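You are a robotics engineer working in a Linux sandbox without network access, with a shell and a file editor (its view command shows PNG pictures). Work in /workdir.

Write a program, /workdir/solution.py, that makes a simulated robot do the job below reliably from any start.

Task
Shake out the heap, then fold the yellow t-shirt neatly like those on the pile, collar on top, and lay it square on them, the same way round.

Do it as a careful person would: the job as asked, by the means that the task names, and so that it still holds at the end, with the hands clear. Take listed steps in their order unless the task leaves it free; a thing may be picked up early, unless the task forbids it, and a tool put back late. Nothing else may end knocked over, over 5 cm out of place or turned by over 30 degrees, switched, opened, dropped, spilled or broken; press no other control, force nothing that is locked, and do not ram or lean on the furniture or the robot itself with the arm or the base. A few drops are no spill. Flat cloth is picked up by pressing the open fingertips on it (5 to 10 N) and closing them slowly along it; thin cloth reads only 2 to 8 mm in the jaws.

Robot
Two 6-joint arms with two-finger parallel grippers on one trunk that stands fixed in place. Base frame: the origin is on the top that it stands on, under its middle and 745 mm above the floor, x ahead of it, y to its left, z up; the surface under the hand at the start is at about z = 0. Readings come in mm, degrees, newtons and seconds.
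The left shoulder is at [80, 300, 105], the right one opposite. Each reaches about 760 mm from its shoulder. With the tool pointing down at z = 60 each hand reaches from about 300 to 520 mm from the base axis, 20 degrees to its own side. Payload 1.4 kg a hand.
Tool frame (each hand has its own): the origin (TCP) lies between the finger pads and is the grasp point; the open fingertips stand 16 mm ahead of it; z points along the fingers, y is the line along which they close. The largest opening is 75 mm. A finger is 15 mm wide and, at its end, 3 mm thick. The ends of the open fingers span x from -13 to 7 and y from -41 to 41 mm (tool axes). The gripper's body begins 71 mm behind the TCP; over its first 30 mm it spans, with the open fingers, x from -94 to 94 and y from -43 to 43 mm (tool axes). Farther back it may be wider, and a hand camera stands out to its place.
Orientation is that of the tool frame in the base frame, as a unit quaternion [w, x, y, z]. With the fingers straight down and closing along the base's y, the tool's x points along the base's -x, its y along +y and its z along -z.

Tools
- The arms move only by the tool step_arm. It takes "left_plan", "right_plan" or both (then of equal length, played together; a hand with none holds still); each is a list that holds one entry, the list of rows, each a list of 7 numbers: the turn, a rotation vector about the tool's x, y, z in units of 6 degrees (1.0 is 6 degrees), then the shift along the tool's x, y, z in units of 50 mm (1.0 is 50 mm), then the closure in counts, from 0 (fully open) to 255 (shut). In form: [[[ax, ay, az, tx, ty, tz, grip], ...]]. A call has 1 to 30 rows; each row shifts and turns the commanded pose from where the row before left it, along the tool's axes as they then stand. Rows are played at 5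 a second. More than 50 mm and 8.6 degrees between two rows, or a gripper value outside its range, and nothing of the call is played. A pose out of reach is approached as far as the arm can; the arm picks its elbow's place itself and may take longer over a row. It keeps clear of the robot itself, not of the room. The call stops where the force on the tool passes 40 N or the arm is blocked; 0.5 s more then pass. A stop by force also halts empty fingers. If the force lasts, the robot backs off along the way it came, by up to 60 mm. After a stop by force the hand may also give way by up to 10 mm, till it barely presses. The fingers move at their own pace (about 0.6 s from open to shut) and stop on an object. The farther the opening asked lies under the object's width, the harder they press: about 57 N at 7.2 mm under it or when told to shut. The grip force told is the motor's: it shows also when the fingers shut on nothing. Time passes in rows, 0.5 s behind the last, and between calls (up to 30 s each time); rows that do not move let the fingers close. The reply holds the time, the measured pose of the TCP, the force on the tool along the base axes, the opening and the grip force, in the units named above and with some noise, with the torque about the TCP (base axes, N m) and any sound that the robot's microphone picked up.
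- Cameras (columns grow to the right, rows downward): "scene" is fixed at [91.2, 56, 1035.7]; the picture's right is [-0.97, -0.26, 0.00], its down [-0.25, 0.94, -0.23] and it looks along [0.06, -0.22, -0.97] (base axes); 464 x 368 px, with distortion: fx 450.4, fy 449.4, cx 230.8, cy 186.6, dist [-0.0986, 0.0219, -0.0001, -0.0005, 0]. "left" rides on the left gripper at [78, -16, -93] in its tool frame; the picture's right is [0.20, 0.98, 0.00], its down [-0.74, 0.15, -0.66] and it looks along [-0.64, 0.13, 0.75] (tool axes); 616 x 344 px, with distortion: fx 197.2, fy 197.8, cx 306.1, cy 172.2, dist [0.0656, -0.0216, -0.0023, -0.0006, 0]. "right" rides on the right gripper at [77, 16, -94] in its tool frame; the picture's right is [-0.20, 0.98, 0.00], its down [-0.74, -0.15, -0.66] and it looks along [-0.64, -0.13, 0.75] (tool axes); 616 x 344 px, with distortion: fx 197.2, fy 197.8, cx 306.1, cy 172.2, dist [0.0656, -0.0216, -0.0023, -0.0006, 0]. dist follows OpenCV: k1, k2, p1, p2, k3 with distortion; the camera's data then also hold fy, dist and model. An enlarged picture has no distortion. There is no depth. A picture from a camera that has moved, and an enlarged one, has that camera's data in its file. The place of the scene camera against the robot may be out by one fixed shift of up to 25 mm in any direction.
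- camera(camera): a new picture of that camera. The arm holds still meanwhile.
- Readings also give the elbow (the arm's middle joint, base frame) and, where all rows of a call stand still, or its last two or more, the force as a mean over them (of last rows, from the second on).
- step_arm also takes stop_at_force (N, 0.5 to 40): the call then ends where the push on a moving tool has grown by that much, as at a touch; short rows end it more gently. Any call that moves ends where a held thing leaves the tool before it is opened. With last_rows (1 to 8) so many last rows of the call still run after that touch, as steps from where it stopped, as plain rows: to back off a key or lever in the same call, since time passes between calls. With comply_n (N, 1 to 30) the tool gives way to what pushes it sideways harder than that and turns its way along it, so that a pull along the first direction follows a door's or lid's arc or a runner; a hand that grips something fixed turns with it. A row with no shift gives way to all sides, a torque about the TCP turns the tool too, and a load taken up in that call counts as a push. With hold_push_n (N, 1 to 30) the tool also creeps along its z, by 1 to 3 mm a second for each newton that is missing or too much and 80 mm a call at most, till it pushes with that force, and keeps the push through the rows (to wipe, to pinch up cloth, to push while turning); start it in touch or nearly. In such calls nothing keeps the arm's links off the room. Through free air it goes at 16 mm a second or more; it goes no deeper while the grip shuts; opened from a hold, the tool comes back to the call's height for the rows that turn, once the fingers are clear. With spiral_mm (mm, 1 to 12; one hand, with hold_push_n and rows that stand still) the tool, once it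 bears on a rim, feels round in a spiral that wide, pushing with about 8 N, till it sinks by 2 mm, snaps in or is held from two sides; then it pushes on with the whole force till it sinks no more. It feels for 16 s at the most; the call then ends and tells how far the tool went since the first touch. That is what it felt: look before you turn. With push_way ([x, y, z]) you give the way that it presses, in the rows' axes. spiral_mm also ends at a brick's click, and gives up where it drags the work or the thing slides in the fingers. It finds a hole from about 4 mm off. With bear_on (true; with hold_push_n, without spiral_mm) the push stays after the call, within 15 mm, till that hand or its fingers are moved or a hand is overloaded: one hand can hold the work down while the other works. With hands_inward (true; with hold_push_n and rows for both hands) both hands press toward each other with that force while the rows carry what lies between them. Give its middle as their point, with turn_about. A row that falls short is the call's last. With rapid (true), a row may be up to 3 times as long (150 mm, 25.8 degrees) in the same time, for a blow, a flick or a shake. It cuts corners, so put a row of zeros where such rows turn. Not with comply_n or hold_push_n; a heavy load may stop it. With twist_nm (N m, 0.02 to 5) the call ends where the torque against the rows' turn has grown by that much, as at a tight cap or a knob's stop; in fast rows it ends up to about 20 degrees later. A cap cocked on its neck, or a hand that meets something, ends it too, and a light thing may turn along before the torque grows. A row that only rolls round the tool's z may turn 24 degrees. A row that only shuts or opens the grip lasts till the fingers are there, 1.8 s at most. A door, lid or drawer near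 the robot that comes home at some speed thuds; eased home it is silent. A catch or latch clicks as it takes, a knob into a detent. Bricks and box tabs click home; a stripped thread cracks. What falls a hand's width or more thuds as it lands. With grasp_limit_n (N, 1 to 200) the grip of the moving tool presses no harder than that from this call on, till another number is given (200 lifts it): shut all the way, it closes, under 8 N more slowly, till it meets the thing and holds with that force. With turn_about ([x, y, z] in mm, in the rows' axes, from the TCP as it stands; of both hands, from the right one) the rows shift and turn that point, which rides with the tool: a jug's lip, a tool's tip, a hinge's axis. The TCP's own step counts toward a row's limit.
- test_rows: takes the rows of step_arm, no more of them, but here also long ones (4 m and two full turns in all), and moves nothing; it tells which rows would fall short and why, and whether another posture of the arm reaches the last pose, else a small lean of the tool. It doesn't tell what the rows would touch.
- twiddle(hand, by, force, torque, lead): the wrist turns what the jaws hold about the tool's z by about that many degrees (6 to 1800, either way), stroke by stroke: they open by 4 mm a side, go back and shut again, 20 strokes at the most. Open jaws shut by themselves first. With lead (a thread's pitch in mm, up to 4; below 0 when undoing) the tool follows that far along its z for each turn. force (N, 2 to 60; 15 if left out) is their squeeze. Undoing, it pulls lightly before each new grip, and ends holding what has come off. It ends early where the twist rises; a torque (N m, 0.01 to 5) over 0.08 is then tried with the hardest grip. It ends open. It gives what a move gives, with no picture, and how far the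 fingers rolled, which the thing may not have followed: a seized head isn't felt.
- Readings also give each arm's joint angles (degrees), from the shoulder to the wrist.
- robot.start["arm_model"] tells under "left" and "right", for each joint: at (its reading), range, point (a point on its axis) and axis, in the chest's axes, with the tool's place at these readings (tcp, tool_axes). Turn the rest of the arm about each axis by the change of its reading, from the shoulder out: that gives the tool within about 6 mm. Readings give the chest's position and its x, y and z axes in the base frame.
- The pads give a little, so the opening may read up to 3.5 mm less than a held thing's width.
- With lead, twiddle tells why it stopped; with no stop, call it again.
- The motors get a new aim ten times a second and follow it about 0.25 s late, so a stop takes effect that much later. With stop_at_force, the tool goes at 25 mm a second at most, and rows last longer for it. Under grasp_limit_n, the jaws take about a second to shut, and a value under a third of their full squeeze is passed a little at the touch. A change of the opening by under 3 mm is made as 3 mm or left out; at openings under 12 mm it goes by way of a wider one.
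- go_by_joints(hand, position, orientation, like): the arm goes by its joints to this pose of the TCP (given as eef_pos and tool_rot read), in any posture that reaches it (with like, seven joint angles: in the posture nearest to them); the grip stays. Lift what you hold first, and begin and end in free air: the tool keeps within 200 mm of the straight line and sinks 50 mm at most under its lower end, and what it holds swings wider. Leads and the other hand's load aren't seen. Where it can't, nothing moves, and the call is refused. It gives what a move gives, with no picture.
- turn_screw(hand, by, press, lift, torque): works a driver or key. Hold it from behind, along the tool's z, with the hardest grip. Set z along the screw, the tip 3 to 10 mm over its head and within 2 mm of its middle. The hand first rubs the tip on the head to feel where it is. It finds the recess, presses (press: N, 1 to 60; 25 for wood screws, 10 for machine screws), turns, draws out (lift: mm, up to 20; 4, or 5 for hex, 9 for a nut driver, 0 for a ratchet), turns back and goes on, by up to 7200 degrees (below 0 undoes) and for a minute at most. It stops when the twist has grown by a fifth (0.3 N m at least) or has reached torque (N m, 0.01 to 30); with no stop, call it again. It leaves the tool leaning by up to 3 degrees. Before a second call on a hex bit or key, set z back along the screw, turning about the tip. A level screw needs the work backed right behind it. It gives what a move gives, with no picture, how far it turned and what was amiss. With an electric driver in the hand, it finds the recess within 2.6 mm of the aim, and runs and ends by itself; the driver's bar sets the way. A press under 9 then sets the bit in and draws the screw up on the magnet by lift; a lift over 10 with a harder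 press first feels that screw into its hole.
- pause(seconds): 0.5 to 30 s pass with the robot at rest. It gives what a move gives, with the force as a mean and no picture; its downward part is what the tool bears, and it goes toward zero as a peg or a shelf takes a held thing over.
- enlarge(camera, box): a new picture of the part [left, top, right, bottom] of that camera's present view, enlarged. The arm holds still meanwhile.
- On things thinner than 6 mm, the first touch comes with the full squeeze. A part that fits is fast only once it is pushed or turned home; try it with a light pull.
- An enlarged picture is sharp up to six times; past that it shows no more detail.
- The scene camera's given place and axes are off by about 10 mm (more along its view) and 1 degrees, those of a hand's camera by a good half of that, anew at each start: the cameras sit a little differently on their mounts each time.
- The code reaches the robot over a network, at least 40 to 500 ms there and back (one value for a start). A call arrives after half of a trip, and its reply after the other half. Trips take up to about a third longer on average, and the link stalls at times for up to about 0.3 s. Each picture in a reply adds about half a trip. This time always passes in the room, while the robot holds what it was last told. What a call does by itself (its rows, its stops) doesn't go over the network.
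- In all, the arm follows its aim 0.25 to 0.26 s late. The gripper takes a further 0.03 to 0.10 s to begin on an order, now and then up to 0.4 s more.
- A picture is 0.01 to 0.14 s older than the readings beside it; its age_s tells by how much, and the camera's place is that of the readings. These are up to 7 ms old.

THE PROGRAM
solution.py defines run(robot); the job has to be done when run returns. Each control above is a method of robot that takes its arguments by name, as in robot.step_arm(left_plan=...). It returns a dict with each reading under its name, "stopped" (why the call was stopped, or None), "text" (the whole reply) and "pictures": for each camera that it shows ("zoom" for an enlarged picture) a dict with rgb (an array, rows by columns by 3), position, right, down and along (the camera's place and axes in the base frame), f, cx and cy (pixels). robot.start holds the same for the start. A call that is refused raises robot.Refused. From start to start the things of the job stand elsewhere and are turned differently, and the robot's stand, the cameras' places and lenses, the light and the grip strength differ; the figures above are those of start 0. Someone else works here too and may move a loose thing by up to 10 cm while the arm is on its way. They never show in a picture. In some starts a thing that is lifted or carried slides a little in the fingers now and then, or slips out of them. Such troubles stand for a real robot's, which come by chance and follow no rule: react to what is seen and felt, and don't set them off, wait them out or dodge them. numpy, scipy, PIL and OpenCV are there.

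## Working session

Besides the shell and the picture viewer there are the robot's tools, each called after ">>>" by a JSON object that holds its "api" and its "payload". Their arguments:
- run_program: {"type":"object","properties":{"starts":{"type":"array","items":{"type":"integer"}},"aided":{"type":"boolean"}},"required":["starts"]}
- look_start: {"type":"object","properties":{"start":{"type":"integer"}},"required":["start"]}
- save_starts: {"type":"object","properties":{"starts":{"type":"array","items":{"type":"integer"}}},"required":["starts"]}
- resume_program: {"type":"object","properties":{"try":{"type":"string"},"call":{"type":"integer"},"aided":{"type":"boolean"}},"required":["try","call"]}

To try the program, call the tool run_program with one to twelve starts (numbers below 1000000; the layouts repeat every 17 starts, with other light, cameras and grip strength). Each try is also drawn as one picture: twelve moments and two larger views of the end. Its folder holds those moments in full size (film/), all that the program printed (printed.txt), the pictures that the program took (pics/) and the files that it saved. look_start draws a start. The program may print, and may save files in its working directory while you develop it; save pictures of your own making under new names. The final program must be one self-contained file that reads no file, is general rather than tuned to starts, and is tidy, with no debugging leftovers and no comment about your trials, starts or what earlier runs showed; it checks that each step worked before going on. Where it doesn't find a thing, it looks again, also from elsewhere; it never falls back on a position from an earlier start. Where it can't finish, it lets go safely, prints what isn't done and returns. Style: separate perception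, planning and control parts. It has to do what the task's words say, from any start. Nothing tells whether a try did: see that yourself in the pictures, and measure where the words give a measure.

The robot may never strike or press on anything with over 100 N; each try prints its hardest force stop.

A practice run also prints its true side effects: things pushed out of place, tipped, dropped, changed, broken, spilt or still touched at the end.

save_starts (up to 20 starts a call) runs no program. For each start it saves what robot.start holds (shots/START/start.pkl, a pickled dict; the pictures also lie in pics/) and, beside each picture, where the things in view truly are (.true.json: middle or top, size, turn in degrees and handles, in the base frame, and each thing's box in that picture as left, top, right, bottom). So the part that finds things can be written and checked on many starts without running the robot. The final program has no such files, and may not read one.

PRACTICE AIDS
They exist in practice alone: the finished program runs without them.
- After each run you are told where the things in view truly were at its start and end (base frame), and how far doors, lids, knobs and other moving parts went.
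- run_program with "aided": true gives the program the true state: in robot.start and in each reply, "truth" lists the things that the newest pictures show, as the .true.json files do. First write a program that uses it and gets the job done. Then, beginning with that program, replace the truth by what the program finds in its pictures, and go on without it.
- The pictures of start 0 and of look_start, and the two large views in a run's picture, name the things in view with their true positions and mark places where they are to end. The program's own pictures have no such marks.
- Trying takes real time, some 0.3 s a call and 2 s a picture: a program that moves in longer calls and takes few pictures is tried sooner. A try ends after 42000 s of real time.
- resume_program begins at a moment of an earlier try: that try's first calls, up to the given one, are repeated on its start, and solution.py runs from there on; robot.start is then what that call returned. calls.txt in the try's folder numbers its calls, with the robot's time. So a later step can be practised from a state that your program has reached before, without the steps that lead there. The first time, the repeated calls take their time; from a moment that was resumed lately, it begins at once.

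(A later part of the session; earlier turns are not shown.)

>>> {"api": "run_program", "payload": {"starts": [0,1,2,5,8,11,3,4,6,9,14,16], "aided": true}}

```text
start 0: the program ran to its end; ended at 166 s after 87 calls; force stops 0; side effects: none; picture: runs/017_start0/film.png
truly, at the start (base frame, mm): yellow t-shirt middle [237.0, -42.0, 28.0], its own corners (two of the hem, then the upper outer ends) [[299.0, -62.0, 2.0], [273.0, 26.0, 2.0], [243.0, 54.0, 1.0], [279.0, -126.0, 1.0]], the middle of its top edge [137.0, -19.0, 2.0], 21% lying open; folded pink t-shirt middle [345.0, -627.0, 39.0], turned 105.0 degrees; folded green t-shirt middle [335.0, -640.0, 18.0], turned 102.0 degrees; shirt board middle [341.0, -633.0, 4.0], turned 103.0 degrees
truly, at the end (base frame, mm): yellow t-shirt middle [344.0, -6.0, 6.0], its own corners (two of the hem, then the upper outer ends) [[132.0, -54.0, 27.0], [176.0, 88.0, 16.0], [441.0, 191.0, 13.0], [466.0, 6.0, 17.0]], the middle of its top edge [540.0, -19.0, 2.0], 68% lying open

start 1: the program ran to its end; ended at 196 s after 112 calls; force stops 1, the hardest at 49 N; side effects: shirt is still touched; picture: runs/017_start1/film.png
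truly, at the start (base frame, mm): yellow t-shirt middle [217.0, -106.0, 28.0], its own corners (two of the hem, then the upper outer ends) [[277.0, -133.0, 2.0], [261.0, -42.0, 2.0], [234.0, -11.0, 1.0], [250.0, -194.0, 1.0]], the middle of its top edge [121.0, -72.0, 2.0], 21% lying open; folded pink t-shirt middle [385.0, -597.0, 39.0], turned 109.0 degrees; folded green t-shirt middle [376.0, -607.0, 18.0], turned 106.0 degrees; shirt board middle [382.0, -603.0, 4.0], turned 108.0 degrees
truly, at the end (base frame, mm): yellow t-shirt middle [322.0, -46.0, 10.0], its own corners (two of the hem, then the upper outer ends) [[140.0, -132.0, 25.0], [174.0, -9.0, 32.0], [408.0, -90.0, 15.0], [429.0, -19.0, 17.0]], the middle of its top edge [516.0, -46.0, 3.0], 44% lying open

start 2: the program ran to its end; ended at 247 s after 132 calls; force stops 0; side effects: none; picture: runs/017_start2/film.png
truly, at the start (base frame, mm): yellow t-shirt middle [227.0, -41.0, 28.0], its own corners (two of the hem, then the upper outer ends) [[288.0, -63.0, 2.0], [266.0, 26.0, 2.0], [237.0, 55.0, 1.0], [265.0, -126.0, 1.0]], the middle of its top edge [128.0, -13.0, 2.0], 21% lying open; folded pink t-shirt middle [316.0, -535.0, 39.0], turned 67.0 degrees; folded green t-shirt middle [307.0, -540.0, 18.0], turned 65.0 degrees; shirt board middle [310.0, -538.0, 4.0], turned 66.0 degrees
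truly, at the end (base frame, mm): yellow t-shirt middle [325.0, -514.0, 63.0], its own corners (two of the hem, then the upper outer ends) [[220.0, -527.0, 53.0], [295.0, -441.0, 62.0], [310.0, -446.0, 51.0], [261.0, -483.0, 58.0]], the middle of its top edge [196.0, -501.0, 51.0], 31% lying open; folded pink t-shirt middle [313.0, -507.0, 39.0], turned 74.0 degrees; folded green t-shirt middle [303.0, -508.0, 18.0], turned 71.0 degrees; shirt board middle [307.0, -510.0, 4.0], turned 73.0 degrees

start 5: the program ran to its end; ended at 157 s after 78 calls; force stops 0; side effects: shirt is still touched; picture: runs/017_start5/film.png
truly, at the start (base frame, mm): yellow t-shirt middle [187.0, 80.0, 28.0], its own corners (two of the hem, then the upper outer ends) [[245.0, 50.0, 2.0], [234.0, 142.0, 2.0], [209.0, 174.0, 1.0], [214.0, -9.0, 1.0]], the middle of its top edge [93.0, 120.0, 2.0], 21% lying open; folded pink t-shirt middle [309.0, -489.0, 39.0], turned 89.0 degrees; folded green t-shirt middle [299.0, -491.0, 18.0], turned 86.0 degrees; shirt board middle [303.0, -493.0, 4.0], turned 88.0 degrees
truly, at the end (base frame, mm): yellow t-shirt middle [365.0, -34.0, 4.0], its own corners (two of the hem, then the upper outer ends) [[171.0, -195.0, 18.0], [156.0, 104.0, 20.0], [493.0, 116.0, 18.0], [479.0, -266.0, 5.0]], the middle of its top edge [560.0, -26.0, 2.0], 91% lying open; folded pink t-shirt middle [309.0, -489.0, 39.0], turned 89.0 degrees; shirt board middle [303.0, -493.0, 4.0], turned 88.0 degrees; folded green t-shirt middle [299.0, -491.0, 18.0], turned 86.0 degrees

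start 8: the program ran to its end; ended at 150 s after 75 calls; force stops 0; side effects: none; picture: runs/017_start8/film.png
truly, at the start (base frame, mm): yellow t-shirt middle [252.0, 7.0, 28.0], its own corners (two of the hem, then the upper outer ends) [[316.0, -9.0, 2.0], [284.0, 78.0, 2.0], [253.0, 104.0, 1.0], [299.0, -74.0, 1.0]], the middle of its top edge [151.0, 25.0, 2.0], 21% lying open; folded pink t-shirt middle [380.0, -575.0, 39.0], turned 116.0 degrees; folded green t-shirt middle [373.0, -581.0, 18.0], turned 113.0 degrees; shirt board middle [377.0, -582.0, 4.0], turned 114.0 degrees
truly, at the end (base frame, mm): yellow t-shirt middle [341.0, -40.0, 4.0], its own corners (two of the hem, then the upper outer ends) [[142.0, -195.0, 11.0], [153.0, 94.0, 18.0], [440.0, 205.0, 9.0], [451.0, -275.0, 5.0]], the middle of its top edge [538.0, -32.0, 2.0], 91% lying open; folded pink t-shirt middle [380.0, -575.0, 39.0], turned 116.0 degrees; shirt board middle [377.0, -582.0, 4.0], turned 114.0 degrees; folded green t-shirt middle [373.0, -581.0, 18.0], turned 113.0 degrees

start 11: the program ran to its end; ended at 191 s after 110 calls; force stops 0; side effects: shirt is still touched; picture: runs/017_start11/film.png
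truly, at the start (base frame, mm): yellow t-shirt middle [179.0, -80.0, 28.0], its own corners (two of the hem, then the upper outer ends) [[244.0, -88.0, 2.0], [202.0, -7.0, 2.0], [168.0, 15.0, 1.0], [236.0, -155.0, 1.0]], the middle of its top edge [77.0, -76.0, 2.0], 20% lying open; folded pink t-shirt middle [346.0, -551.0, 39.0], turned 90.0 degrees; folded green t-shirt middle [336.0, -553.0, 18.0], turned 87.0 degrees; shirt board middle [340.0, -555.0, 4.0], turned 88.0 degrees
truly, at the end (base frame, mm): yellow t-shirt middle [340.0, -45.0, 8.0], its own corners (two of the hem, then the upper outer ends) [[140.0, -118.0, 11.0], [187.0, -49.0, 27.0], [423.0, -74.0, 23.0], [453.0, 26.0, 11.0]], the middle of its top edge [531.0, -5.0, 2.0], 47% lying open; folded pink t-shirt middle [346.0, -551.0, 39.0], turned 90.0 degrees; folded green t-shirt middle [336.0, -553.0, 18.0], turned 87.0 degrees; shirt board middle [340.0, -555.0, 4.0], turned 88.0 degrees

start 3: the program ran to its end; ended at 246 s after 138 calls; force stops 0; side effects: none; picture: runs/017_start3/film.png
truly, at the start (base frame, mm): yellow t-shirt middle [270.0, 39.0, 28.0], its own corners (two of the hem, then the upper outer ends) [[205.0, 37.0, 2.0], [259.0, -38.0, 2.0], [296.0, -54.0, 1.0], [203.0, 104.0, 1.0]], the middle of its top edge [372.0, 50.0, 2.0], 20% lying open; folded pink t-shirt middle [94.0, 536.0, 39.0], turned -92.0 degrees; folded green t-shirt middle [104.0, 537.0, 18.0], turned -95.0 degrees; shirt board middle [100.0, 540.0, 4.0], turned -93.0 degrees
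truly, at the end (base frame, mm): yellow t-shirt middle [95.0, 549.0, 63.0], its own corners (two of the hem, then the upper outer ends) [[210.0, 616.0, 42.0], [145.0, 452.0, 51.0], [122.0, 599.0, 58.0], [198.0, 580.0, 53.0]], the middle of its top edge [202.0, 508.0, 49.0], 29% lying open; folded pink t-shirt middle [89.0, 540.0, 39.0], turned -99.0 degrees; folded green t-shirt middle [116.0, 561.0, 18.0], turned -91.0 degrees; shirt board middle [92.0, 566.0, 4.0], turned -90.0 degrees

start 4: the program ran to its end; ended at 251 s after 139 calls; force stops 0; side effects: none; picture: runs/017_start4/film.png
truly, at the start (base frame, mm): yellow t-shirt middle [233.0, 14.0, 28.0], its own corners (two of the hem, then the upper outer ends) [[169.0, 4.0, 2.0], [231.0, -64.0, 2.0], [270.0, -76.0, 1.0], [159.0, 70.0, 1.0]], the middle of its top edge [333.0, 36.0, 2.0], 21% lying open; folded pink t-shirt middle [76.0, 579.0, 39.0], turned -92.0 degrees; folded green t-shirt middle [86.0, 580.0, 18.0], turned -95.0 degrees; shirt board middle [81.0, 583.0, 4.0], turned -93.0 degrees
truly, at the end (base frame, mm): yellow t-shirt middle [94.0, 599.0, 63.0], its own corners (two of the hem, then the upper outer ends) [[173.0, 688.0, 40.0], [172.0, 527.0, 51.0], [117.0, 603.0, 56.0], [178.0, 608.0, 51.0]], the middle of its top edge [212.0, 611.0, 51.0], 29% lying open; folded pink t-shirt middle [98.0, 583.0, 39.0], turned -89.0 degrees; folded green t-shirt middle [108.0, 588.0, 18.0], turned -91.0 degrees; shirt board middle [103.0, 589.0, 4.0], turned -90.0 degrees

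start 6: the program ran to its end; ended at 213 s after 124 calls; force stops 1, the hardest at 48 N; side effects: shirt board was pushed out of place; shirt is still touched; picture: runs/017_start6/film.png
truly, at the start (base frame, mm): yellow t-shirt middle [320.0, 35.0, 28.0], its own corners (two of the hem, then the upper outer ends) [[264.0, 70.0, 2.0], [267.0, -22.0, 2.0], [288.0, -57.0, 1.0], [301.0, 126.0, 1.0]], the middle of its top edge [410.0, -14.0, 2.0], 20% lying open; folded pink t-shirt middle [183.0, 564.0, 39.0], turned -59.0 degrees; folded green t-shirt middle [188.0, 569.0, 18.0], turned -61.0 degrees; shirt board middle [185.0, 571.0, 4.0], turned -60.0 degrees
truly, at the end (base frame, mm): yellow t-shirt middle [284.0, -73.0, 16.0], its own corners (two of the hem, then the upper outer ends) [[259.0, -76.0, 57.0], [366.0, -84.0, 24.0], [276.0, -80.0, 15.0], [313.0, -119.0, 15.0]], the middle of its top edge [279.0, -172.0, 2.0], 25% lying open; folded pink t-shirt middle [391.0, 250.0, 39.0], turned -78.0 degrees; folded green t-shirt middle [399.0, 265.0, 18.0], turned -81.0 degrees; shirt board middle [393.0, 258.0, 4.0], turned -80.0 degrees

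start 9: the program ran to its end; ended at 223 s after 128 calls; force stops 0; side effects: shirt board was pushed out of place; shirt is still touched; picture: runs/017_start9/film.png
truly, at the start (base frame, mm): yellow t-shirt middle [258.0, 33.0, 28.0], its own corners (two of the hem, then the upper outer ends) [[205.0, 72.0, 2.0], [202.0, -20.0, 2.0], [222.0, -56.0, 1.0], [245.0, 126.0, 1.0]], the middle of its top edge [345.0, -20.0, 2.0], 21% lying open
truly, at the end (base frame, mm): yellow t-shirt middle [324.0, -52.0, 13.0], its own corners (two of the hem, then the upper outer ends) [[285.0, -158.0, 19.0], [391.0, -79.0, 20.0], [284.0, -46.0, 11.0], [366.0, -82.0, 5.0]], the middle of its top edge [311.0, -161.0, 2.0], 27% lying open; shirt board middle [356.0, 254.0, 4.0], turned -85.0 degrees; folded pink t-shirt middle [386.0, 254.0, 39.0], turned -82.0 degrees; folded green t-shirt middle [390.0, 264.0, 18.0], turned -85.0 degrees

start 14: the program ran to its end; ended at 219 s after 102 calls; force stops 0; side effects: shirt is still touched; picture: runs/017_start14/film.png
truly, at the start (base frame, mm): yellow t-shirt middle [235.0, 43.0, 28.0], its own corners (two of the hem, then the upper outer ends) [[171.0, 58.0, 2.0], [203.0, -28.0, 2.0], [235.0, -54.0, 1.0], [187.0, 123.0, 1.0]], the middle of its top edge [336.0, 26.0, 2.0], 20% lying open; folded pink t-shirt middle [68.0, 576.0, 39.0], turned -90.0 degrees; folded green t-shirt middle [78.0, 579.0, 18.0], turned -93.0 degrees
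truly, at the end (base frame, mm): yellow t-shirt middle [276.0, -89.0, 15.0], its own corners (two of the hem, then the upper outer ends) [[253.0, -128.0, 19.0], [347.0, -113.0, 13.0], [255.0, -92.0, 31.0], [322.0, -146.0, 9.0]], the middle of its top edge [291.0, -208.0, 2.0], 25% lying open

start 16: the program ran to its end; ended at 193 s after 108 calls; force stops 0; side effects: shirt is still touched; picture: runs/017_start16/film.png
truly, at the start (base frame, mm): yellow t-shirt middle [342.0, 52.0, 28.0], its own corners (two of the hem, then the upper outer ends) [[277.0, 62.0, 2.0], [316.0, -21.0, 2.0], [350.0, -44.0, 1.0], [288.0, 128.0, 1.0]], the middle of its top edge [443.0, 44.0, 2.0], 20% lying open; folded green t-shirt middle [159.0, 575.0, 18.0], turned -98.0 degrees; shirt board middle [154.0, 582.0, 4.0], turned -97.0 degrees
truly, at the end (base frame, mm): yellow t-shirt middle [289.0, -87.0, 14.0], its own corners (two of the hem, then the upper outer ends) [[223.0, -142.0, 18.0], [340.0, -127.0, 7.0], [229.0, -110.0, 15.0], [326.0, -134.0, 4.0]], the middle of its top edge [296.0, -213.0, 2.0], 29% lying open
```

```bash
cd /workdir && cat > tmp/sum.sh <<'E'
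# sum.sh RUN [regex]
for d in $(ls -d /workdir/runs/$1_* | sort -t t -k3 -n); do echo "== ${d##*/}"; grep -E "${2:-STOP|SLIP|Setback|NoWay|Error|Refused|reach}" $d/log.txt | grep -v "stop_at_force\|raise \|left the tool" | cut -c1-${3:-260}; done
E
bash tmp/sum.sh 017; python tmp/maps.py 017 hem 4 0.55 60 640 -380 380
```

```text
== 017_start0
87 step_arm real=1530 t=165.6 left_plan=12 right_plan=12 rapid=True | l [179.1, -53.8, 120.0] F=[0, 3, -1] gap=25.5 | r [445.8, 18.0, 130.8] F=[4, 0, 0] gap=26.1 TEXT left hand out of reach, approached as far as the arm can: row 1 (row 1: the arm would meet th
a_head.Setback: left hand out of reach, approached as far as the arm can: row 1 (row 1: the arm would meet the other arm; short by 14.0 mm and 2.0 degrees)
== 017_start1
112 step_arm real=2021 t=195.6 left_plan=3 right_plan=3 | l [146.8, -2.1, 27.8] F=[1, -1, 0] gap=48.2 | r [139.7, -118.3, 21.4] F=[0, -1, 3] gap=47.7 STOP stopped in row 3 (right hand): the force on the tool passed its limit at 49 N (the reading
a_head.Setback: stopped in row 3 (right hand): the force on the tool passed its limit at 49 N (the readings are from after the stop); the commanded pose is now the measured one
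== 017_start2
== 017_start3
== 017_start4
== 017_start5
78 step_arm real=1501 t=156.4 right_plan=3 left_plan=3 | l [182.4, -192.8, 31.1] F=[0, 5, -1] gap=48.0 | r [449.7, -254.7, 31.3] F=[-1, 0, 0] gap=48.0 TEXT left hand out of reach, approached as far as the arm can: row 2 (row 2: joint 4 at its end (1 is at the 
a_head.Setback: left hand out of reach, approached as far as the arm can: row 2 (row 2: joint 4 at its end (1 is at the shoulder); short by 10.0 mm and 3.0 degrees)
== 017_start6
124 step_arm real=2542 t=212.8 right_plan=3 left_plan=3 | l [221.7, 21.0, 24.3] F=[0, -1, 1] gap=47.6 | r [352.9, -21.9, 31.7] F=[-1, 0, -1] gap=47.6 STOP stopped in row 3 (left hand): the force on the tool passed its limit at 48 N (the readings
a_head.Setback: stopped in row 3 (left hand): the force on the tool passed its limit at 48 N (the readings are from after the stop) (hand on the other arm); the commanded pose is now the measured one
== 017_start8
75 step_arm real=1369 t=150.4 right_plan=3 left_plan=3 | l [175.1, -185.9, 42.9] F=[0, -2, -1] gap=47.5 | r [429.6, -266.0, 32.0] F=[-1, 0, 1] gap=47.9 TEXT left hand out of reach, approached as far as the arm can: row 2 (row 2: joint 4 at its end (1 is at the
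a_head.Setback: left hand out of reach, approached as far as the arm can: row 2 (row 2: joint 4 at its end (1 is at the shoulder); short by 13.0 mm and 4.0 degrees)
== 017_start9
128 step_arm real=2302 t=223.3 right_plan=3 left_plan=3 | l [250.6, 38.3, 28.9] F=[0, 0, 3] gap=47.7 | r [422.3, 24.1, 40.2] F=[-3, -4, -1] gap=47.7 TEXT right hand out of reach, approached as far as the arm can: row 2 (row 2: joint 4 at its end (1 is at the s
a_head.Setback: right hand out of reach, approached as far as the arm can: row 2 (row 2: joint 4 at its end (1 is at the shoulder); short by 7.0 mm and 2.0 degrees)
== 017_start11
110 step_arm real=2123 t=191.3 left_plan=3 right_plan=3 | l [135.3, -21.1, 27.9] F=[0, 2, 2] gap=47.6 | r [151.0, -142.3, 36.8] F=[0, 0, 1] gap=48.1 TEXT right hand out of reach, approached as far as the arm can: row 2 (row 2: the arm would meet the robot's bo
a_head.Setback: right hand out of reach, approached as far as the arm can: row 2 (row 2: the arm would meet the robot's body; short by 10.0 mm and 3.0 degrees)
== 017_start14
102 step_arm real=2523 t=218.7 left_plan=4 right_plan=4 | l [359.9, -124.4, 32.5] F=[-4, 4, 0] gap=25.7 | r [219.2, -167.7, 28.8] F=[-1, 0, 0] gap=25.7 TEXT right hand out of reach, approached as far as the arm can: row 2 (row 2: the arm would meet the robot's
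a_head.Setback: right hand out of reach, approached as far as the arm can: row 2 (row 2: the arm would meet the robot's body; short by 5.0 mm and 1.0 degrees)
== 017_start16
108 step_arm real=2327 t=193.0 left_plan=4 right_plan=4 rapid=True | l [339.8, -134.8, 28.8] F=[-4, 5, 3] gap=26.1 | r [214.5, -163.4, 32.2] F=[-2, 0, 0] gap=26.4 TEXT right hand out of reach, approached as far as the arm can: row 1 (row 1: the arm would meet 
a_head.Setback: right hand out of reach, approached as far as the arm can: row 1 (row 1: the arm would meet the robot's body; short by 5.0 mm and 2.0 degrees)
```

View /workdir/tmp/a.png

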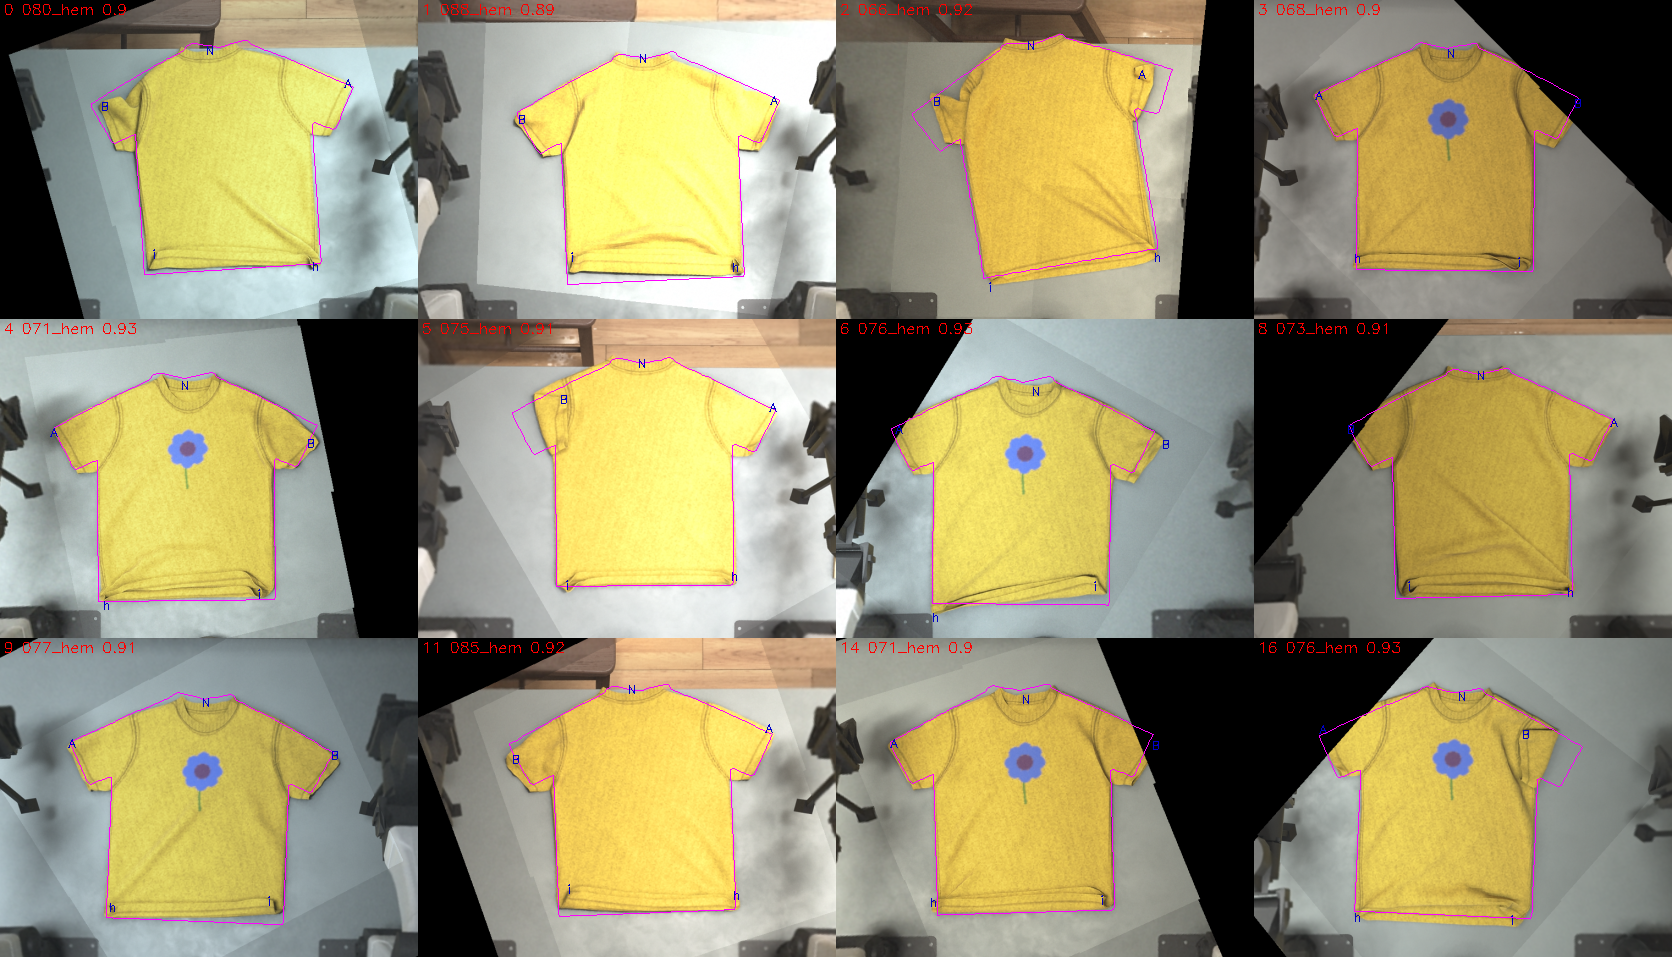

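```bash
cd /workdir; python tmp/maps.py 017_start3,017_start4,017_start6,017_start9,017_start14,017_start16 sidehang,side.,half 6 0.55 170 620 -240 270
```

```text
(no output)
```

View /workdir/tmp/a.png

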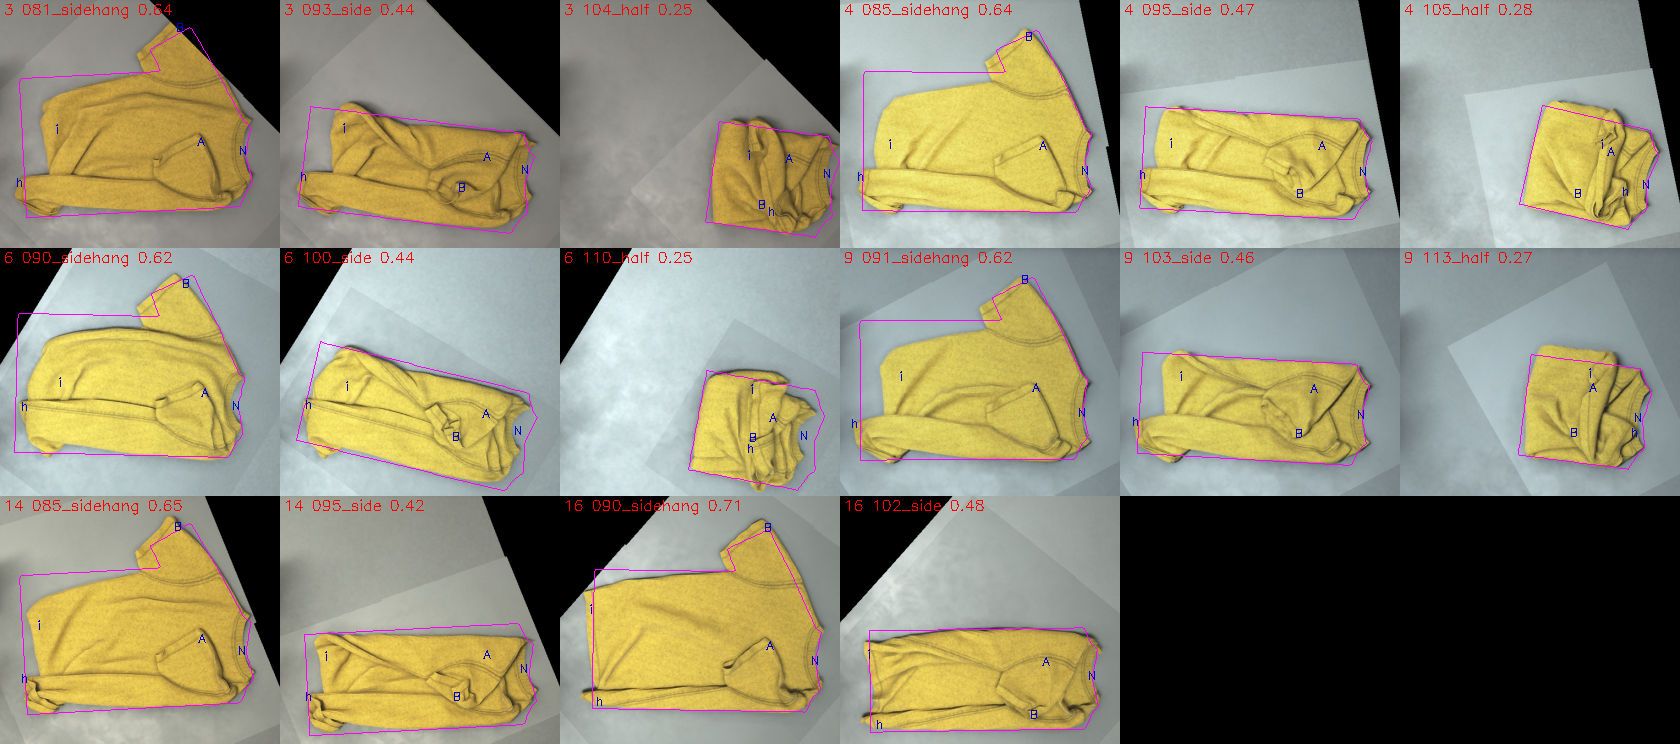

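```bash
cd /workdir && python tmp/maps.py 017_start4,017_start9,017_start16 sidehang 3 1.1 190 600 -230 260; cp tmp/a.png tmp/b.png; python tmp/maps.py 017_start1,017_start2,017_start11 side,half 4 0.8 100 580 -250 260; grep -A12 "located hem" runs/017_start4/log.txt | cut -c1-300
```

```text
# located hem [128.  40.] 0.6 0.91 136115.0
# take {'left': array([161.3, 135.7,  16. , -80.4,   2.4,   0.4]), 'right': array([486.8, 132.6,  14.8,  28.9,  42. ,  23.2])} {'left': array([549.3, 243. , 454.2, -76.6,  98.8, -11.5]), 'right': array([ 550. , -105.1,  457. ,  -50. ,   84.6,  -72.7])}
72 step_arm real=1261 t=124.4 left_plan=8 right_plan=8 rapid=True | l [143.0, 140.7, 75.7] F=[0, 1, 0] gap=47.5 | r [479.7, 135.2, 77.0] F=[-1, -3, 0] gap=41.9
73 step_arm real=1277 t=125.8 left_plan=3 right_plan=3 | l [142.3, 143.7, 18.1] F=[2, -3, 27] gap=47.2 | r [484.8, 144.3, 17.3] F=[-3, -4, 6] gap=41.7
74 step_arm real=1294 t=126.6 left_plan=1 right_plan=1 | l [142.5, 141.8, 19.4] F=[2, -3, 23] gap=47.2 | r [488.2, 146.1, 16.9] F=[-2, -1, 8] gap=41.9
75 step_arm real=1336 t=128.5 left_plan=6 right_plan=6 | l [161.0, 148.1, 19.4] F=[-1, -2, 20] gap=4.9 | r [489.7, 146.9, 16.0] F=[-2, -3, 6] gap=2.9
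# pinched {'left': array([2.8, 0.1, 2.9]), 'right': array([12.9,  8.3,  6.3])}
76 step_arm real=1415 t=132.2 left_plan=15 right_plan=15 rapid=True | l [545.8, 250.4, 439.2] F=[-2, -2, -2] gap=4.1 | r [542.6, -94.2, 452.1] F=[-2, -4, -1] gap=2.7
# span 351.178545311713
77 step_arm real=1505 t=136.9 left_plan=19 right_plan=19 rapid=True | l [247.6, 209.9, 17.0] F=[1, -2, 1] gap=4.1 | r [243.7, -145.3, 25.3] F=[2, 1, 3] gap=2.2
78 step_arm real=1621 t=142.5 left_plan=1 right_plan=1 | l [246.5, 210.7, 16.2] F=[0, -1, 0] gap=26.0 | r [240.2, -148.8, 21.4] F=[0, 0, 0] gap=26.2
79 step_arm real=1652 t=143.9 left_plan=4 right_plan=4 | l [233.8, 253.5, 59.9] F=[-1, 0, -2] gap=26.0 | r [233.8, -191.6, 64.2] F=[0, 0, -1] gap=26.2
80 step_arm real=1657 t=146.3 left_plan=9 right_plan=9 rapid=True | l [442.7, 317.4, 111.1] F=[0, 0, 1] gap=26.0 | r [442.6, -304.0, 117.6] F=[0, 0, 1] gap=26.2
```

View /workdir/tmp/b.png

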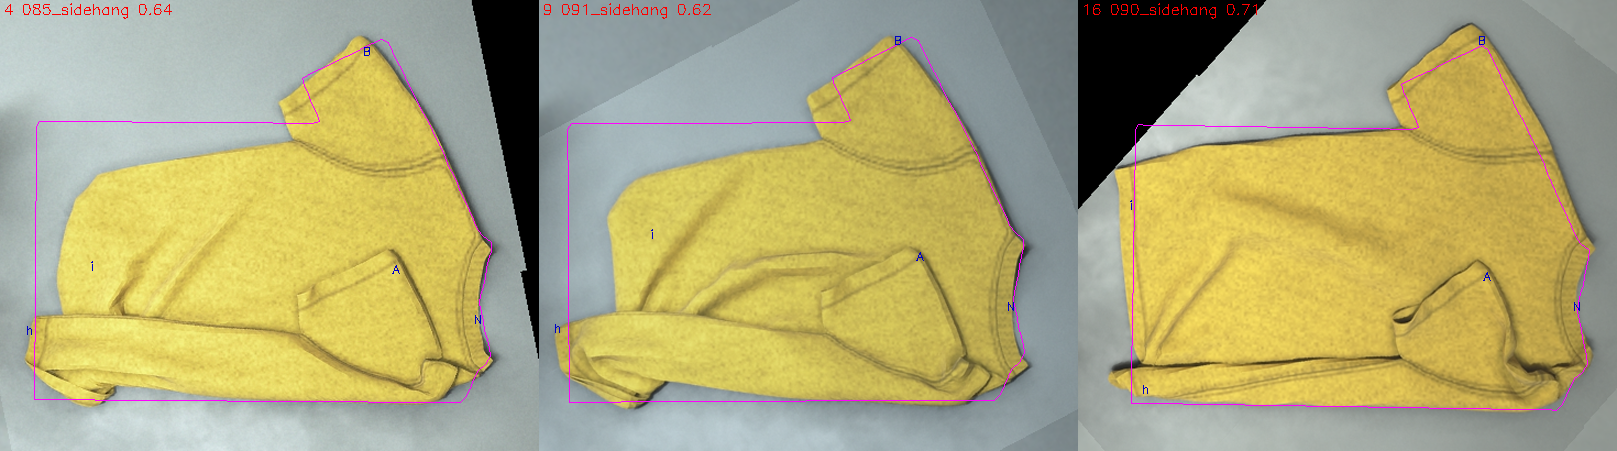

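View /workdir/tmp/a.png

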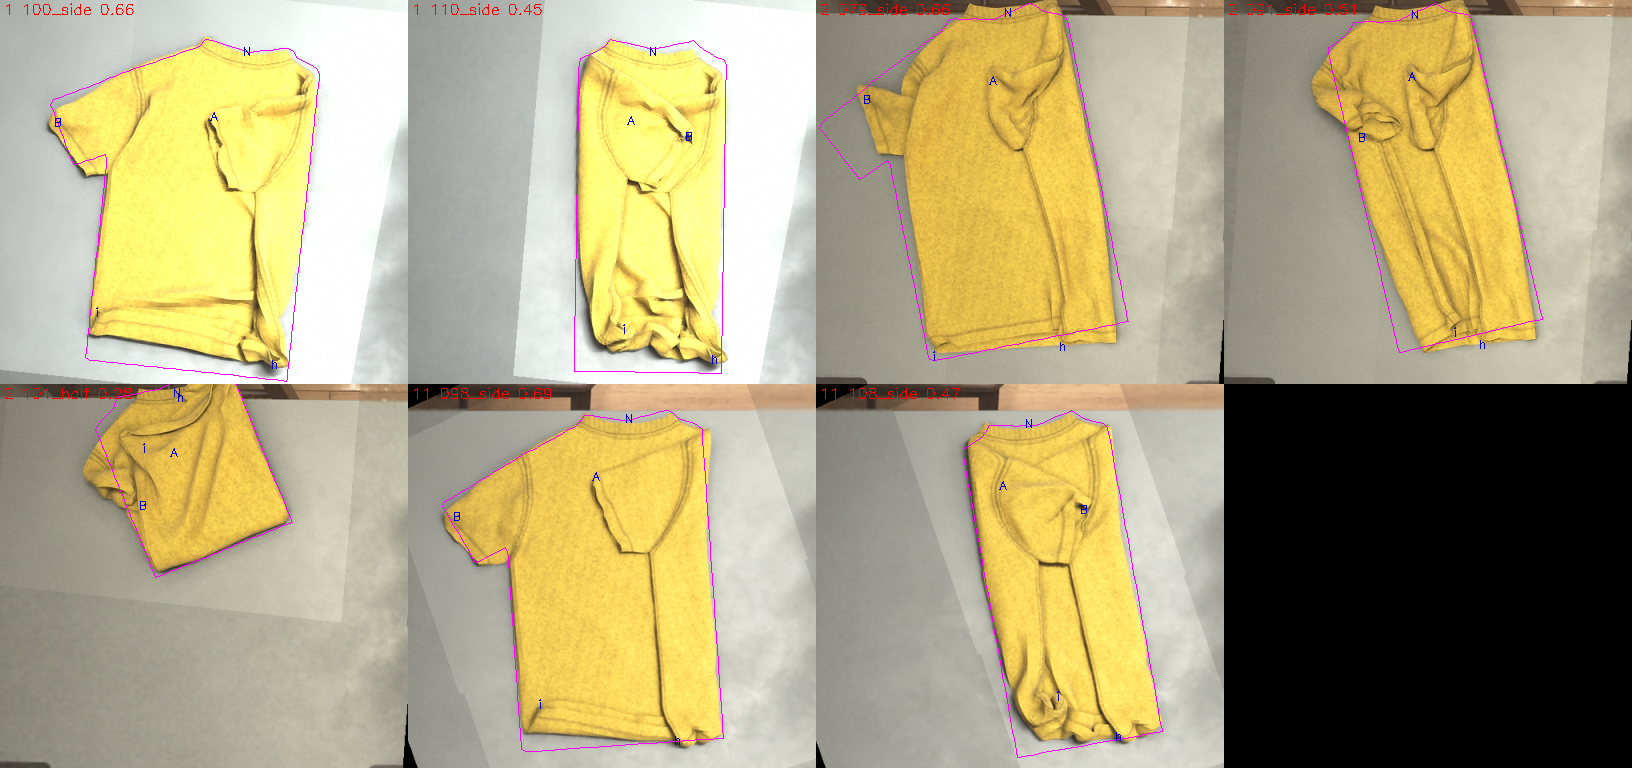

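```bash
cd /workdir && python tmp/maps.py 017_start3,017_start4 pile,laid 4 1.2 230 560 90 420; cp tmp/a.png tmp/b.png; python tmp/maps.py 017_start2 pile,laid 4 1.2 230 560 -430 -100; python - <<'E'
import cv2,numpy as np,glob
a=cv2.imread('tmp/a.png');b=cv2.imread('tmp/b.png')
c=np.hstack([cv2.resize(cv2.imread(sorted(glob.glob(f'runs/017_start{s}/pics/*t.png'))[-1]),(528,295)) for s in (2,3,4)])
cv2.imwrite('tmp/a.png',np.vstack([b,a,c]))
E
grep -A50 "located half" runs/017_start4/log.txt | grep -v "enlarge\|camera" | cut -c1-220
```

```text
# located half [381.  214.1] -103.1 0.85 41153.0
106 step_arm real=2291 t=189.9 left_plan=8 rapid=True | l [74.5, 501.2, 165.7] F=[0, 0, 1] gap=75.0
# home [105.4 564.2] -2.6935735877609943 0.5376344086021505 [('t-s', [307.0, -63.0], None), ('pin', [76.0, 579.0], -92.0), ('gre', [86.0, 580.0], -95.0), ('oar', [81.0, 583.0], -93.0)]
# goal [390. 240.] 6.0
108 step_arm real=2305 t=194.0 left_plan=5 rapid=True | l [93.9, 547.2, 127.8] F=[1, 0, 0] gap=75.0
109 step_arm real=2309 t=195.2 left_plan=3 | l [94.5, 547.0, 67.0] F=[0, 1, 2] gap=75.0
110 step_arm real=2329 t=200.6 left_plan=24 hold_push_n=20.0 | l [341.2, 396.6, 53.8] F=[-2, 7, 22] gap=74.3
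111 step_arm real=2338 t=202.7 left_plan=7 hold_push_n=20.0 | l [387.7, 261.9, 53.8] F=[-3, 8, 24] gap=74.3
112 step_arm real=2342 t=203.7 left_plan=2 hold_push_n=20.0 | l [385.6, 247.2, 53.3] F=[0, 8, 23] gap=74.3
113 step_arm real=2346 t=204.7 left_plan=2 hold_push_n=20.0 | l [388.6, 250.5, 55.2] F=[0, -1, 22] gap=74.9
114 step_arm real=2351 t=205.9 left_plan=3 | l [391.0, 249.1, 112.4] F=[0, 0, -2] gap=75.0
# crept [  5.    2.5 -18.2]
115 go_by_joints real=2355 t=206.9 hand=left position=[385.97683880912047, 246.55548445839517, 130.57845587362536] orientation=[0.05187405802598028, -0.3512429583032311, 0.9340674201069696, 0.038151291472527396] like=[6.
# settled [ 0.8  1.2 -1.7]
116 step_arm real=2360 t=208.6 left_plan=5 right_plan=5 rapid=True | l [287.7, 476.4, 164.8] F=[-1, -1, -1] gap=75.0 | r [440.3, -304.9, 119.2] F=[0, 0, 1] gap=25.6
# located pile [392.4 257.6] 5.6 0.78 35541.0
# [('t-s', [307.0, -63.0], None), ('pin', [381.0, 265.0], -82.0), ('gre', [392.0, 275.0], -85.0), ('oar', [384.0, 271.0], -84.0)]
# take {'left': array([248. ,  14.2,  14.6, -13.1,  44.6, -20.2]), 'right': array([406.4, -22.2,  16.7, 157.9,  11.2, -14.9])} {'right': array([317.3, 165.2,  79.5,  86.6,  21.9,  30.7]), 'left': array([301.3, 331.9,  79
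119 step_arm real=2383 t=214.9 right_plan=12 left_plan=12 rapid=True | l [251.7, 50.3, 73.8] F=[-1, -1, 1] gap=48.0 | r [408.4, 6.7, 87.8] F=[0, 0, 0] gap=47.6
120 step_arm real=2403 t=216.1 right_plan=3 left_plan=3 | l [253.7, 48.0, 11.7] F=[-11, 6, 19] gap=47.9 | r [409.8, 8.0, 23.0] F=[1, 2, 5] gap=47.6
121 step_arm real=2424 t=216.9 right_plan=1 | r [410.4, 6.5, 22.2] F=[1, 3, 7] gap=47.6
122 step_arm real=2483 t=219.1 right_plan=6 left_plan=6 | l [257.0, 21.1, 12.8] F=[-1, 3, 6] gap=6.0 | r [407.2, -15.7, 23.5] F=[0, 4, 12] gap=6.3
# pinched {'right': array([6.3, 0.5, 6.1]), 'left': array([ 9.5, -4.8,  8.6])}
123 step_arm real=2600 t=224.6 right_plan=24 left_plan=24 rapid=True | l [439.8, 262.5, 267.8] F=[-3, -1, -3] gap=5.7 | r [509.5, 113.3, 273.6] F=[-3, -3, -4] gap=5.6
124 step_arm real=2724 t=228.1 right_plan=14 left_plan=14 rapid=True | l [291.0, 330.1, 76.2] F=[1, 1, 2] gap=5.7 | r [314.9, 175.3, 85.9] F=[3, 4, 2] gap=5.5
125 step_arm real=2749 t=229.1 right_plan=1 left_plan=1 | l [289.9, 332.0, 75.3] F=[-1, -1, 0] gap=25.8 | r [313.4, 172.8, 84.0] F=[0, 1, 0] gap=25.5
126 step_arm real=2777 t=230.6 right_plan=4 left_plan=4 | l [246.7, 328.6, 119.0] F=[0, -2, -1] gap=25.8 | r [268.4, 167.6, 127.5] F=[0, -1, -2] gap=25.5
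127 step_arm real=2781 t=233.3 left_plan=10 right_plan=10 rapid=True | l [287.7, 476.1, 166.2] F=[-1, -1, -1] gap=25.8 | r [441.4, -304.3, 119.7] F=[0, 0, 3] gap=25.5
# located laid [401.3 275. ] 11.1 0.8 38260.0
# [('t-s', [375.0, 280.0], None), ('pin', [381.0, 265.0], -82.0), ('gre', [392.0, 275.0], -85.0), ('oar', [384.0, 271.0], -84.0)]
130 step_arm real=2786 t=236.0 left_plan=5 rapid=True | l [378.7, 262.6, 142.5] F=[0, 0, 0] gap=75.0
131 step_arm real=2793 t=237.3 left_plan=3 | l [379.6, 261.9, 81.0] F=[-1, 1, 2] gap=75.0
132 step_arm real=2934 t=242.8 left_plan=24 hold_push_n=20.0 | l [245.8, 554.0, 68.7] F=[7, -4, 23] gap=74.5
133 step_arm real=2973 t=244.6 left_plan=6 hold_push_n=20.0 | l [133.4, 563.3, 64.8] F=[10, 0, 24] gap=75.0
134 step_arm real=3000 t=245.8 left_plan=3 hold_push_n=20.0 | l [98.9, 554.8, 65.0] F=[9, 3, 26] gap=75.0
135 step_arm real=3024 t=247.0 left_plan=3 hold_push_n=20.0 | l [103.5, 560.5, 69.1] F=[-2, 2, 25] gap=74.8
136 step_arm real=3042 t=248.2 left_plan=3 | l [100.2, 558.0, 126.2] F=[0, -1, 0] gap=75.0
# crept [  2.5   2.3 -18.5]
137 go_by_joints real=3046 t=249.1 hand=left position=[97.69428311990644, 555.7372606175061, 144.66023146425405] orientation=[0.05112698061660337, -0.29463478434252754, 0.9542316082089317, 0.004291107486133771] like=[-78
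# settled [ 1.6  0.6 -0.5]
138 step_arm real=3049 t=250.9 left_plan=5 rapid=True | l [77.3, 505.4, 170.2] F=[1, 1, 1] gap=75.0
# end [127.4 589.5] -74.26037877140068 0.59375 [('t-s', [94.0, 599.0], None), ('pin', [98.0, 583.0], -89.0), ('gre', [108.0, 588.0], -91.0), ('oar', [103.0, 589.0], -90.0)]
```

View /workdir/tmp/a.png

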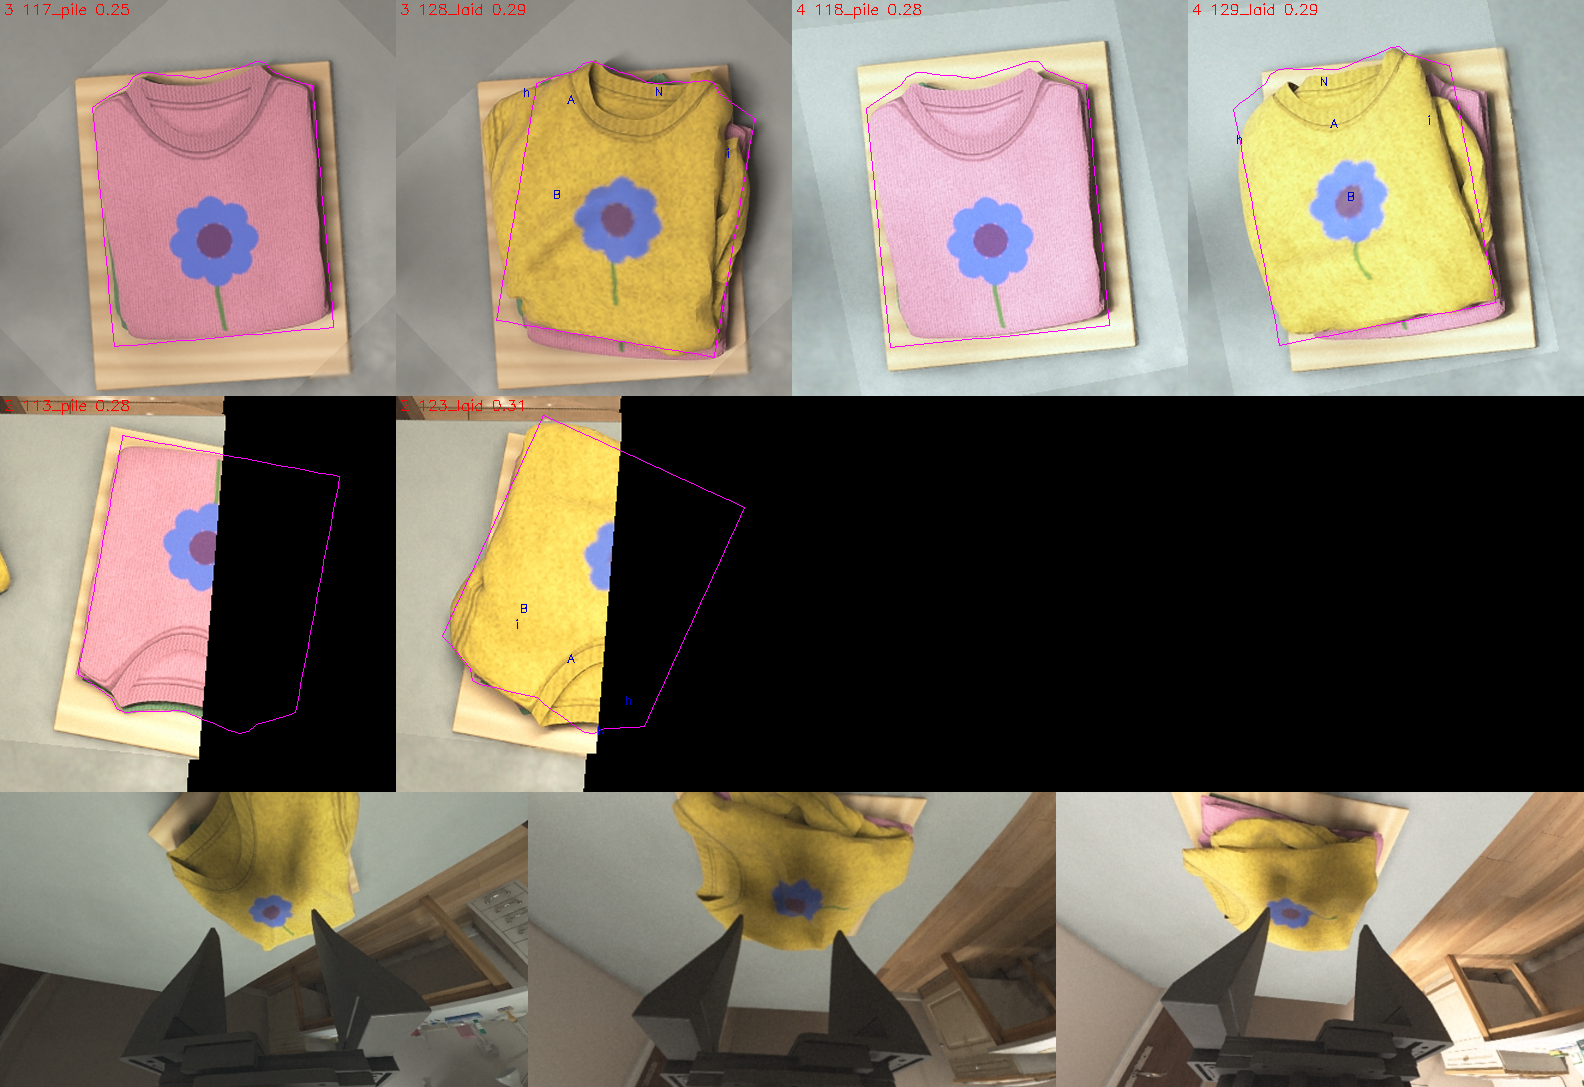

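```bash
cd /workdir && python tmp/maps.py 017_start0,017_start1,017_start2,017_start5,017_start11,017_start4,017_start9,017_start16 hem 2 2.0 110 225 -215 215; cp tmp/a.png tmp/b.png; ls runs/017_start11/film; grep -h -B9 "located hem" runs/017_start{1,2,11}/log.txt | grep "step_arm" | cut -c1-200;  for s in 0 1 2 5 8 11 3 4 6 9 14 16; do grep -h -B1 "located hem" runs/017_start$s/log.txt | grep -o "own=.\{40\}"; done
```

```text
00_0s.png
01_14s.png
02_31s.png
03_43s.png
04_59s.png
05_75s.png
06_92s.png
07_112s.png
08_133s.png
09_152s.png
10_173s.png
11_191s.png
80 step_arm real=1371 t=143.8 left_plan=18 right_plan=18 rapid=True | l [158.1, 92.0, 28.9] F=[-1, 0, 2] gap=2.9 | r [168.4, -186.9, 22.6] F=[2, 1, 10] gap=2.7
81 step_arm real=1406 t=145.6 left_plan=1 right_plan=1 | l [157.4, 92.3, 28.3] F=[1, 0, 1] gap=25.8 | r [168.5, -192.0, 25.9] F=[1, 1, 3] gap=25.4
82 step_arm real=1430 t=147.0 left_plan=3 right_plan=3 rapid=True | l [147.6, 103.4, 70.8] F=[1, 0, -1] gap=25.8 | r [153.4, -194.0, 62.2] F=[-1, -1, 0] gap=25.8
83 step_arm real=1436 t=149.6 left_plan=9 right_plan=9 rapid=True | l [433.6, 309.0, 121.1] F=[-1, 0, 1] gap=25.8 | r [445.5, -315.2, 122.5] F=[0, 0, 0] gap=25.8
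58 step_arm real=1257 t=118.3 left_plan=22 right_plan=22 rapid=True | l [160.7, 113.6, 22.8] F=[1, 0, 2] gap=3.0 | r [167.2, -188.5, 22.9] F=[0, -1, 3] gap=1.9
59 step_arm real=1275 t=119.4 left_plan=1 right_plan=1 | l [159.4, 113.7, 22.2] F=[-1, 1, 0] gap=25.9 | r [166.6, -188.8, 22.2] F=[1, 0, 0] gap=25.9
60 step_arm real=1299 t=120.9 left_plan=3 right_plan=3 | l [148.0, 123.5, 65.7] F=[0, 0, -2] gap=25.9 | r [155.2, -198.5, 64.4] F=[-1, 0, 0] gap=25.9
61 step_arm real=1305 t=123.5 left_plan=9 right_plan=9 rapid=True | l [436.5, 312.9, 108.8] F=[0, 0, 2] gap=25.9 | r [447.1, -313.1, 121.4] F=[0, 0, 1] gap=25.9
77 step_arm real=1316 t=133.4 left_plan=22 right_plan=22 rapid=True | l [167.4, 99.5, 23.4] F=[2, 0, 6] gap=3.5 | r [170.5, -180.0, 20.8] F=[0, 0, 4] gap=2.5
78 step_arm real=1346 t=134.9 left_plan=1 right_plan=1 | l [165.5, 96.7, 24.1] F=[0, 0, 7] gap=25.3 | r [169.7, -180.8, 21.5] F=[1, -1, 3] gap=25.5
79 step_arm real=1372 t=136.2 left_plan=3 right_plan=3 | l [151.9, 107.3, 65.0] F=[0, -1, -1] gap=25.5 | r [156.1, -191.7, 60.1] F=[-1, -1, -1] gap=25.5
80 step_arm real=1378 t=138.5 left_plan=8 right_plan=8 rapid=True | l [444.8, 309.4, 119.0] F=[0, 0, 1] gap=25.5 | r [447.8, -309.7, 126.0] F=[0, 0, 2] gap=25.5
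own=[[155, -194, 18], [177, 95, 16], [446, 1
own=[[153, -198, 25], [172, 96, 18], [422, 1
own=[[172, -204, 9], [118, 96, 10], [455, 19
own=[[171, -196, 17], [156, 104, 20], [493, 
own=[[142, -195, 11], [153, 94, 18], [440, 2
own=[[171, -199, 10], [183, 101, 18], [420, 
own=[[170, 192, 14], [163, -107, 16], [452, 
own=[[120, 186, 17], [139, -95, 25], [413, -
own=[[98, 199, 9], [153, -95, 8], [412, -219
own=[[150, 175, 18], [161, -113, 19], [426, 
own=[[159, 203, 20], [162, -108, 12], [445, 
own=[[131, 191, 11], [126, -93, 13], [464, -
```

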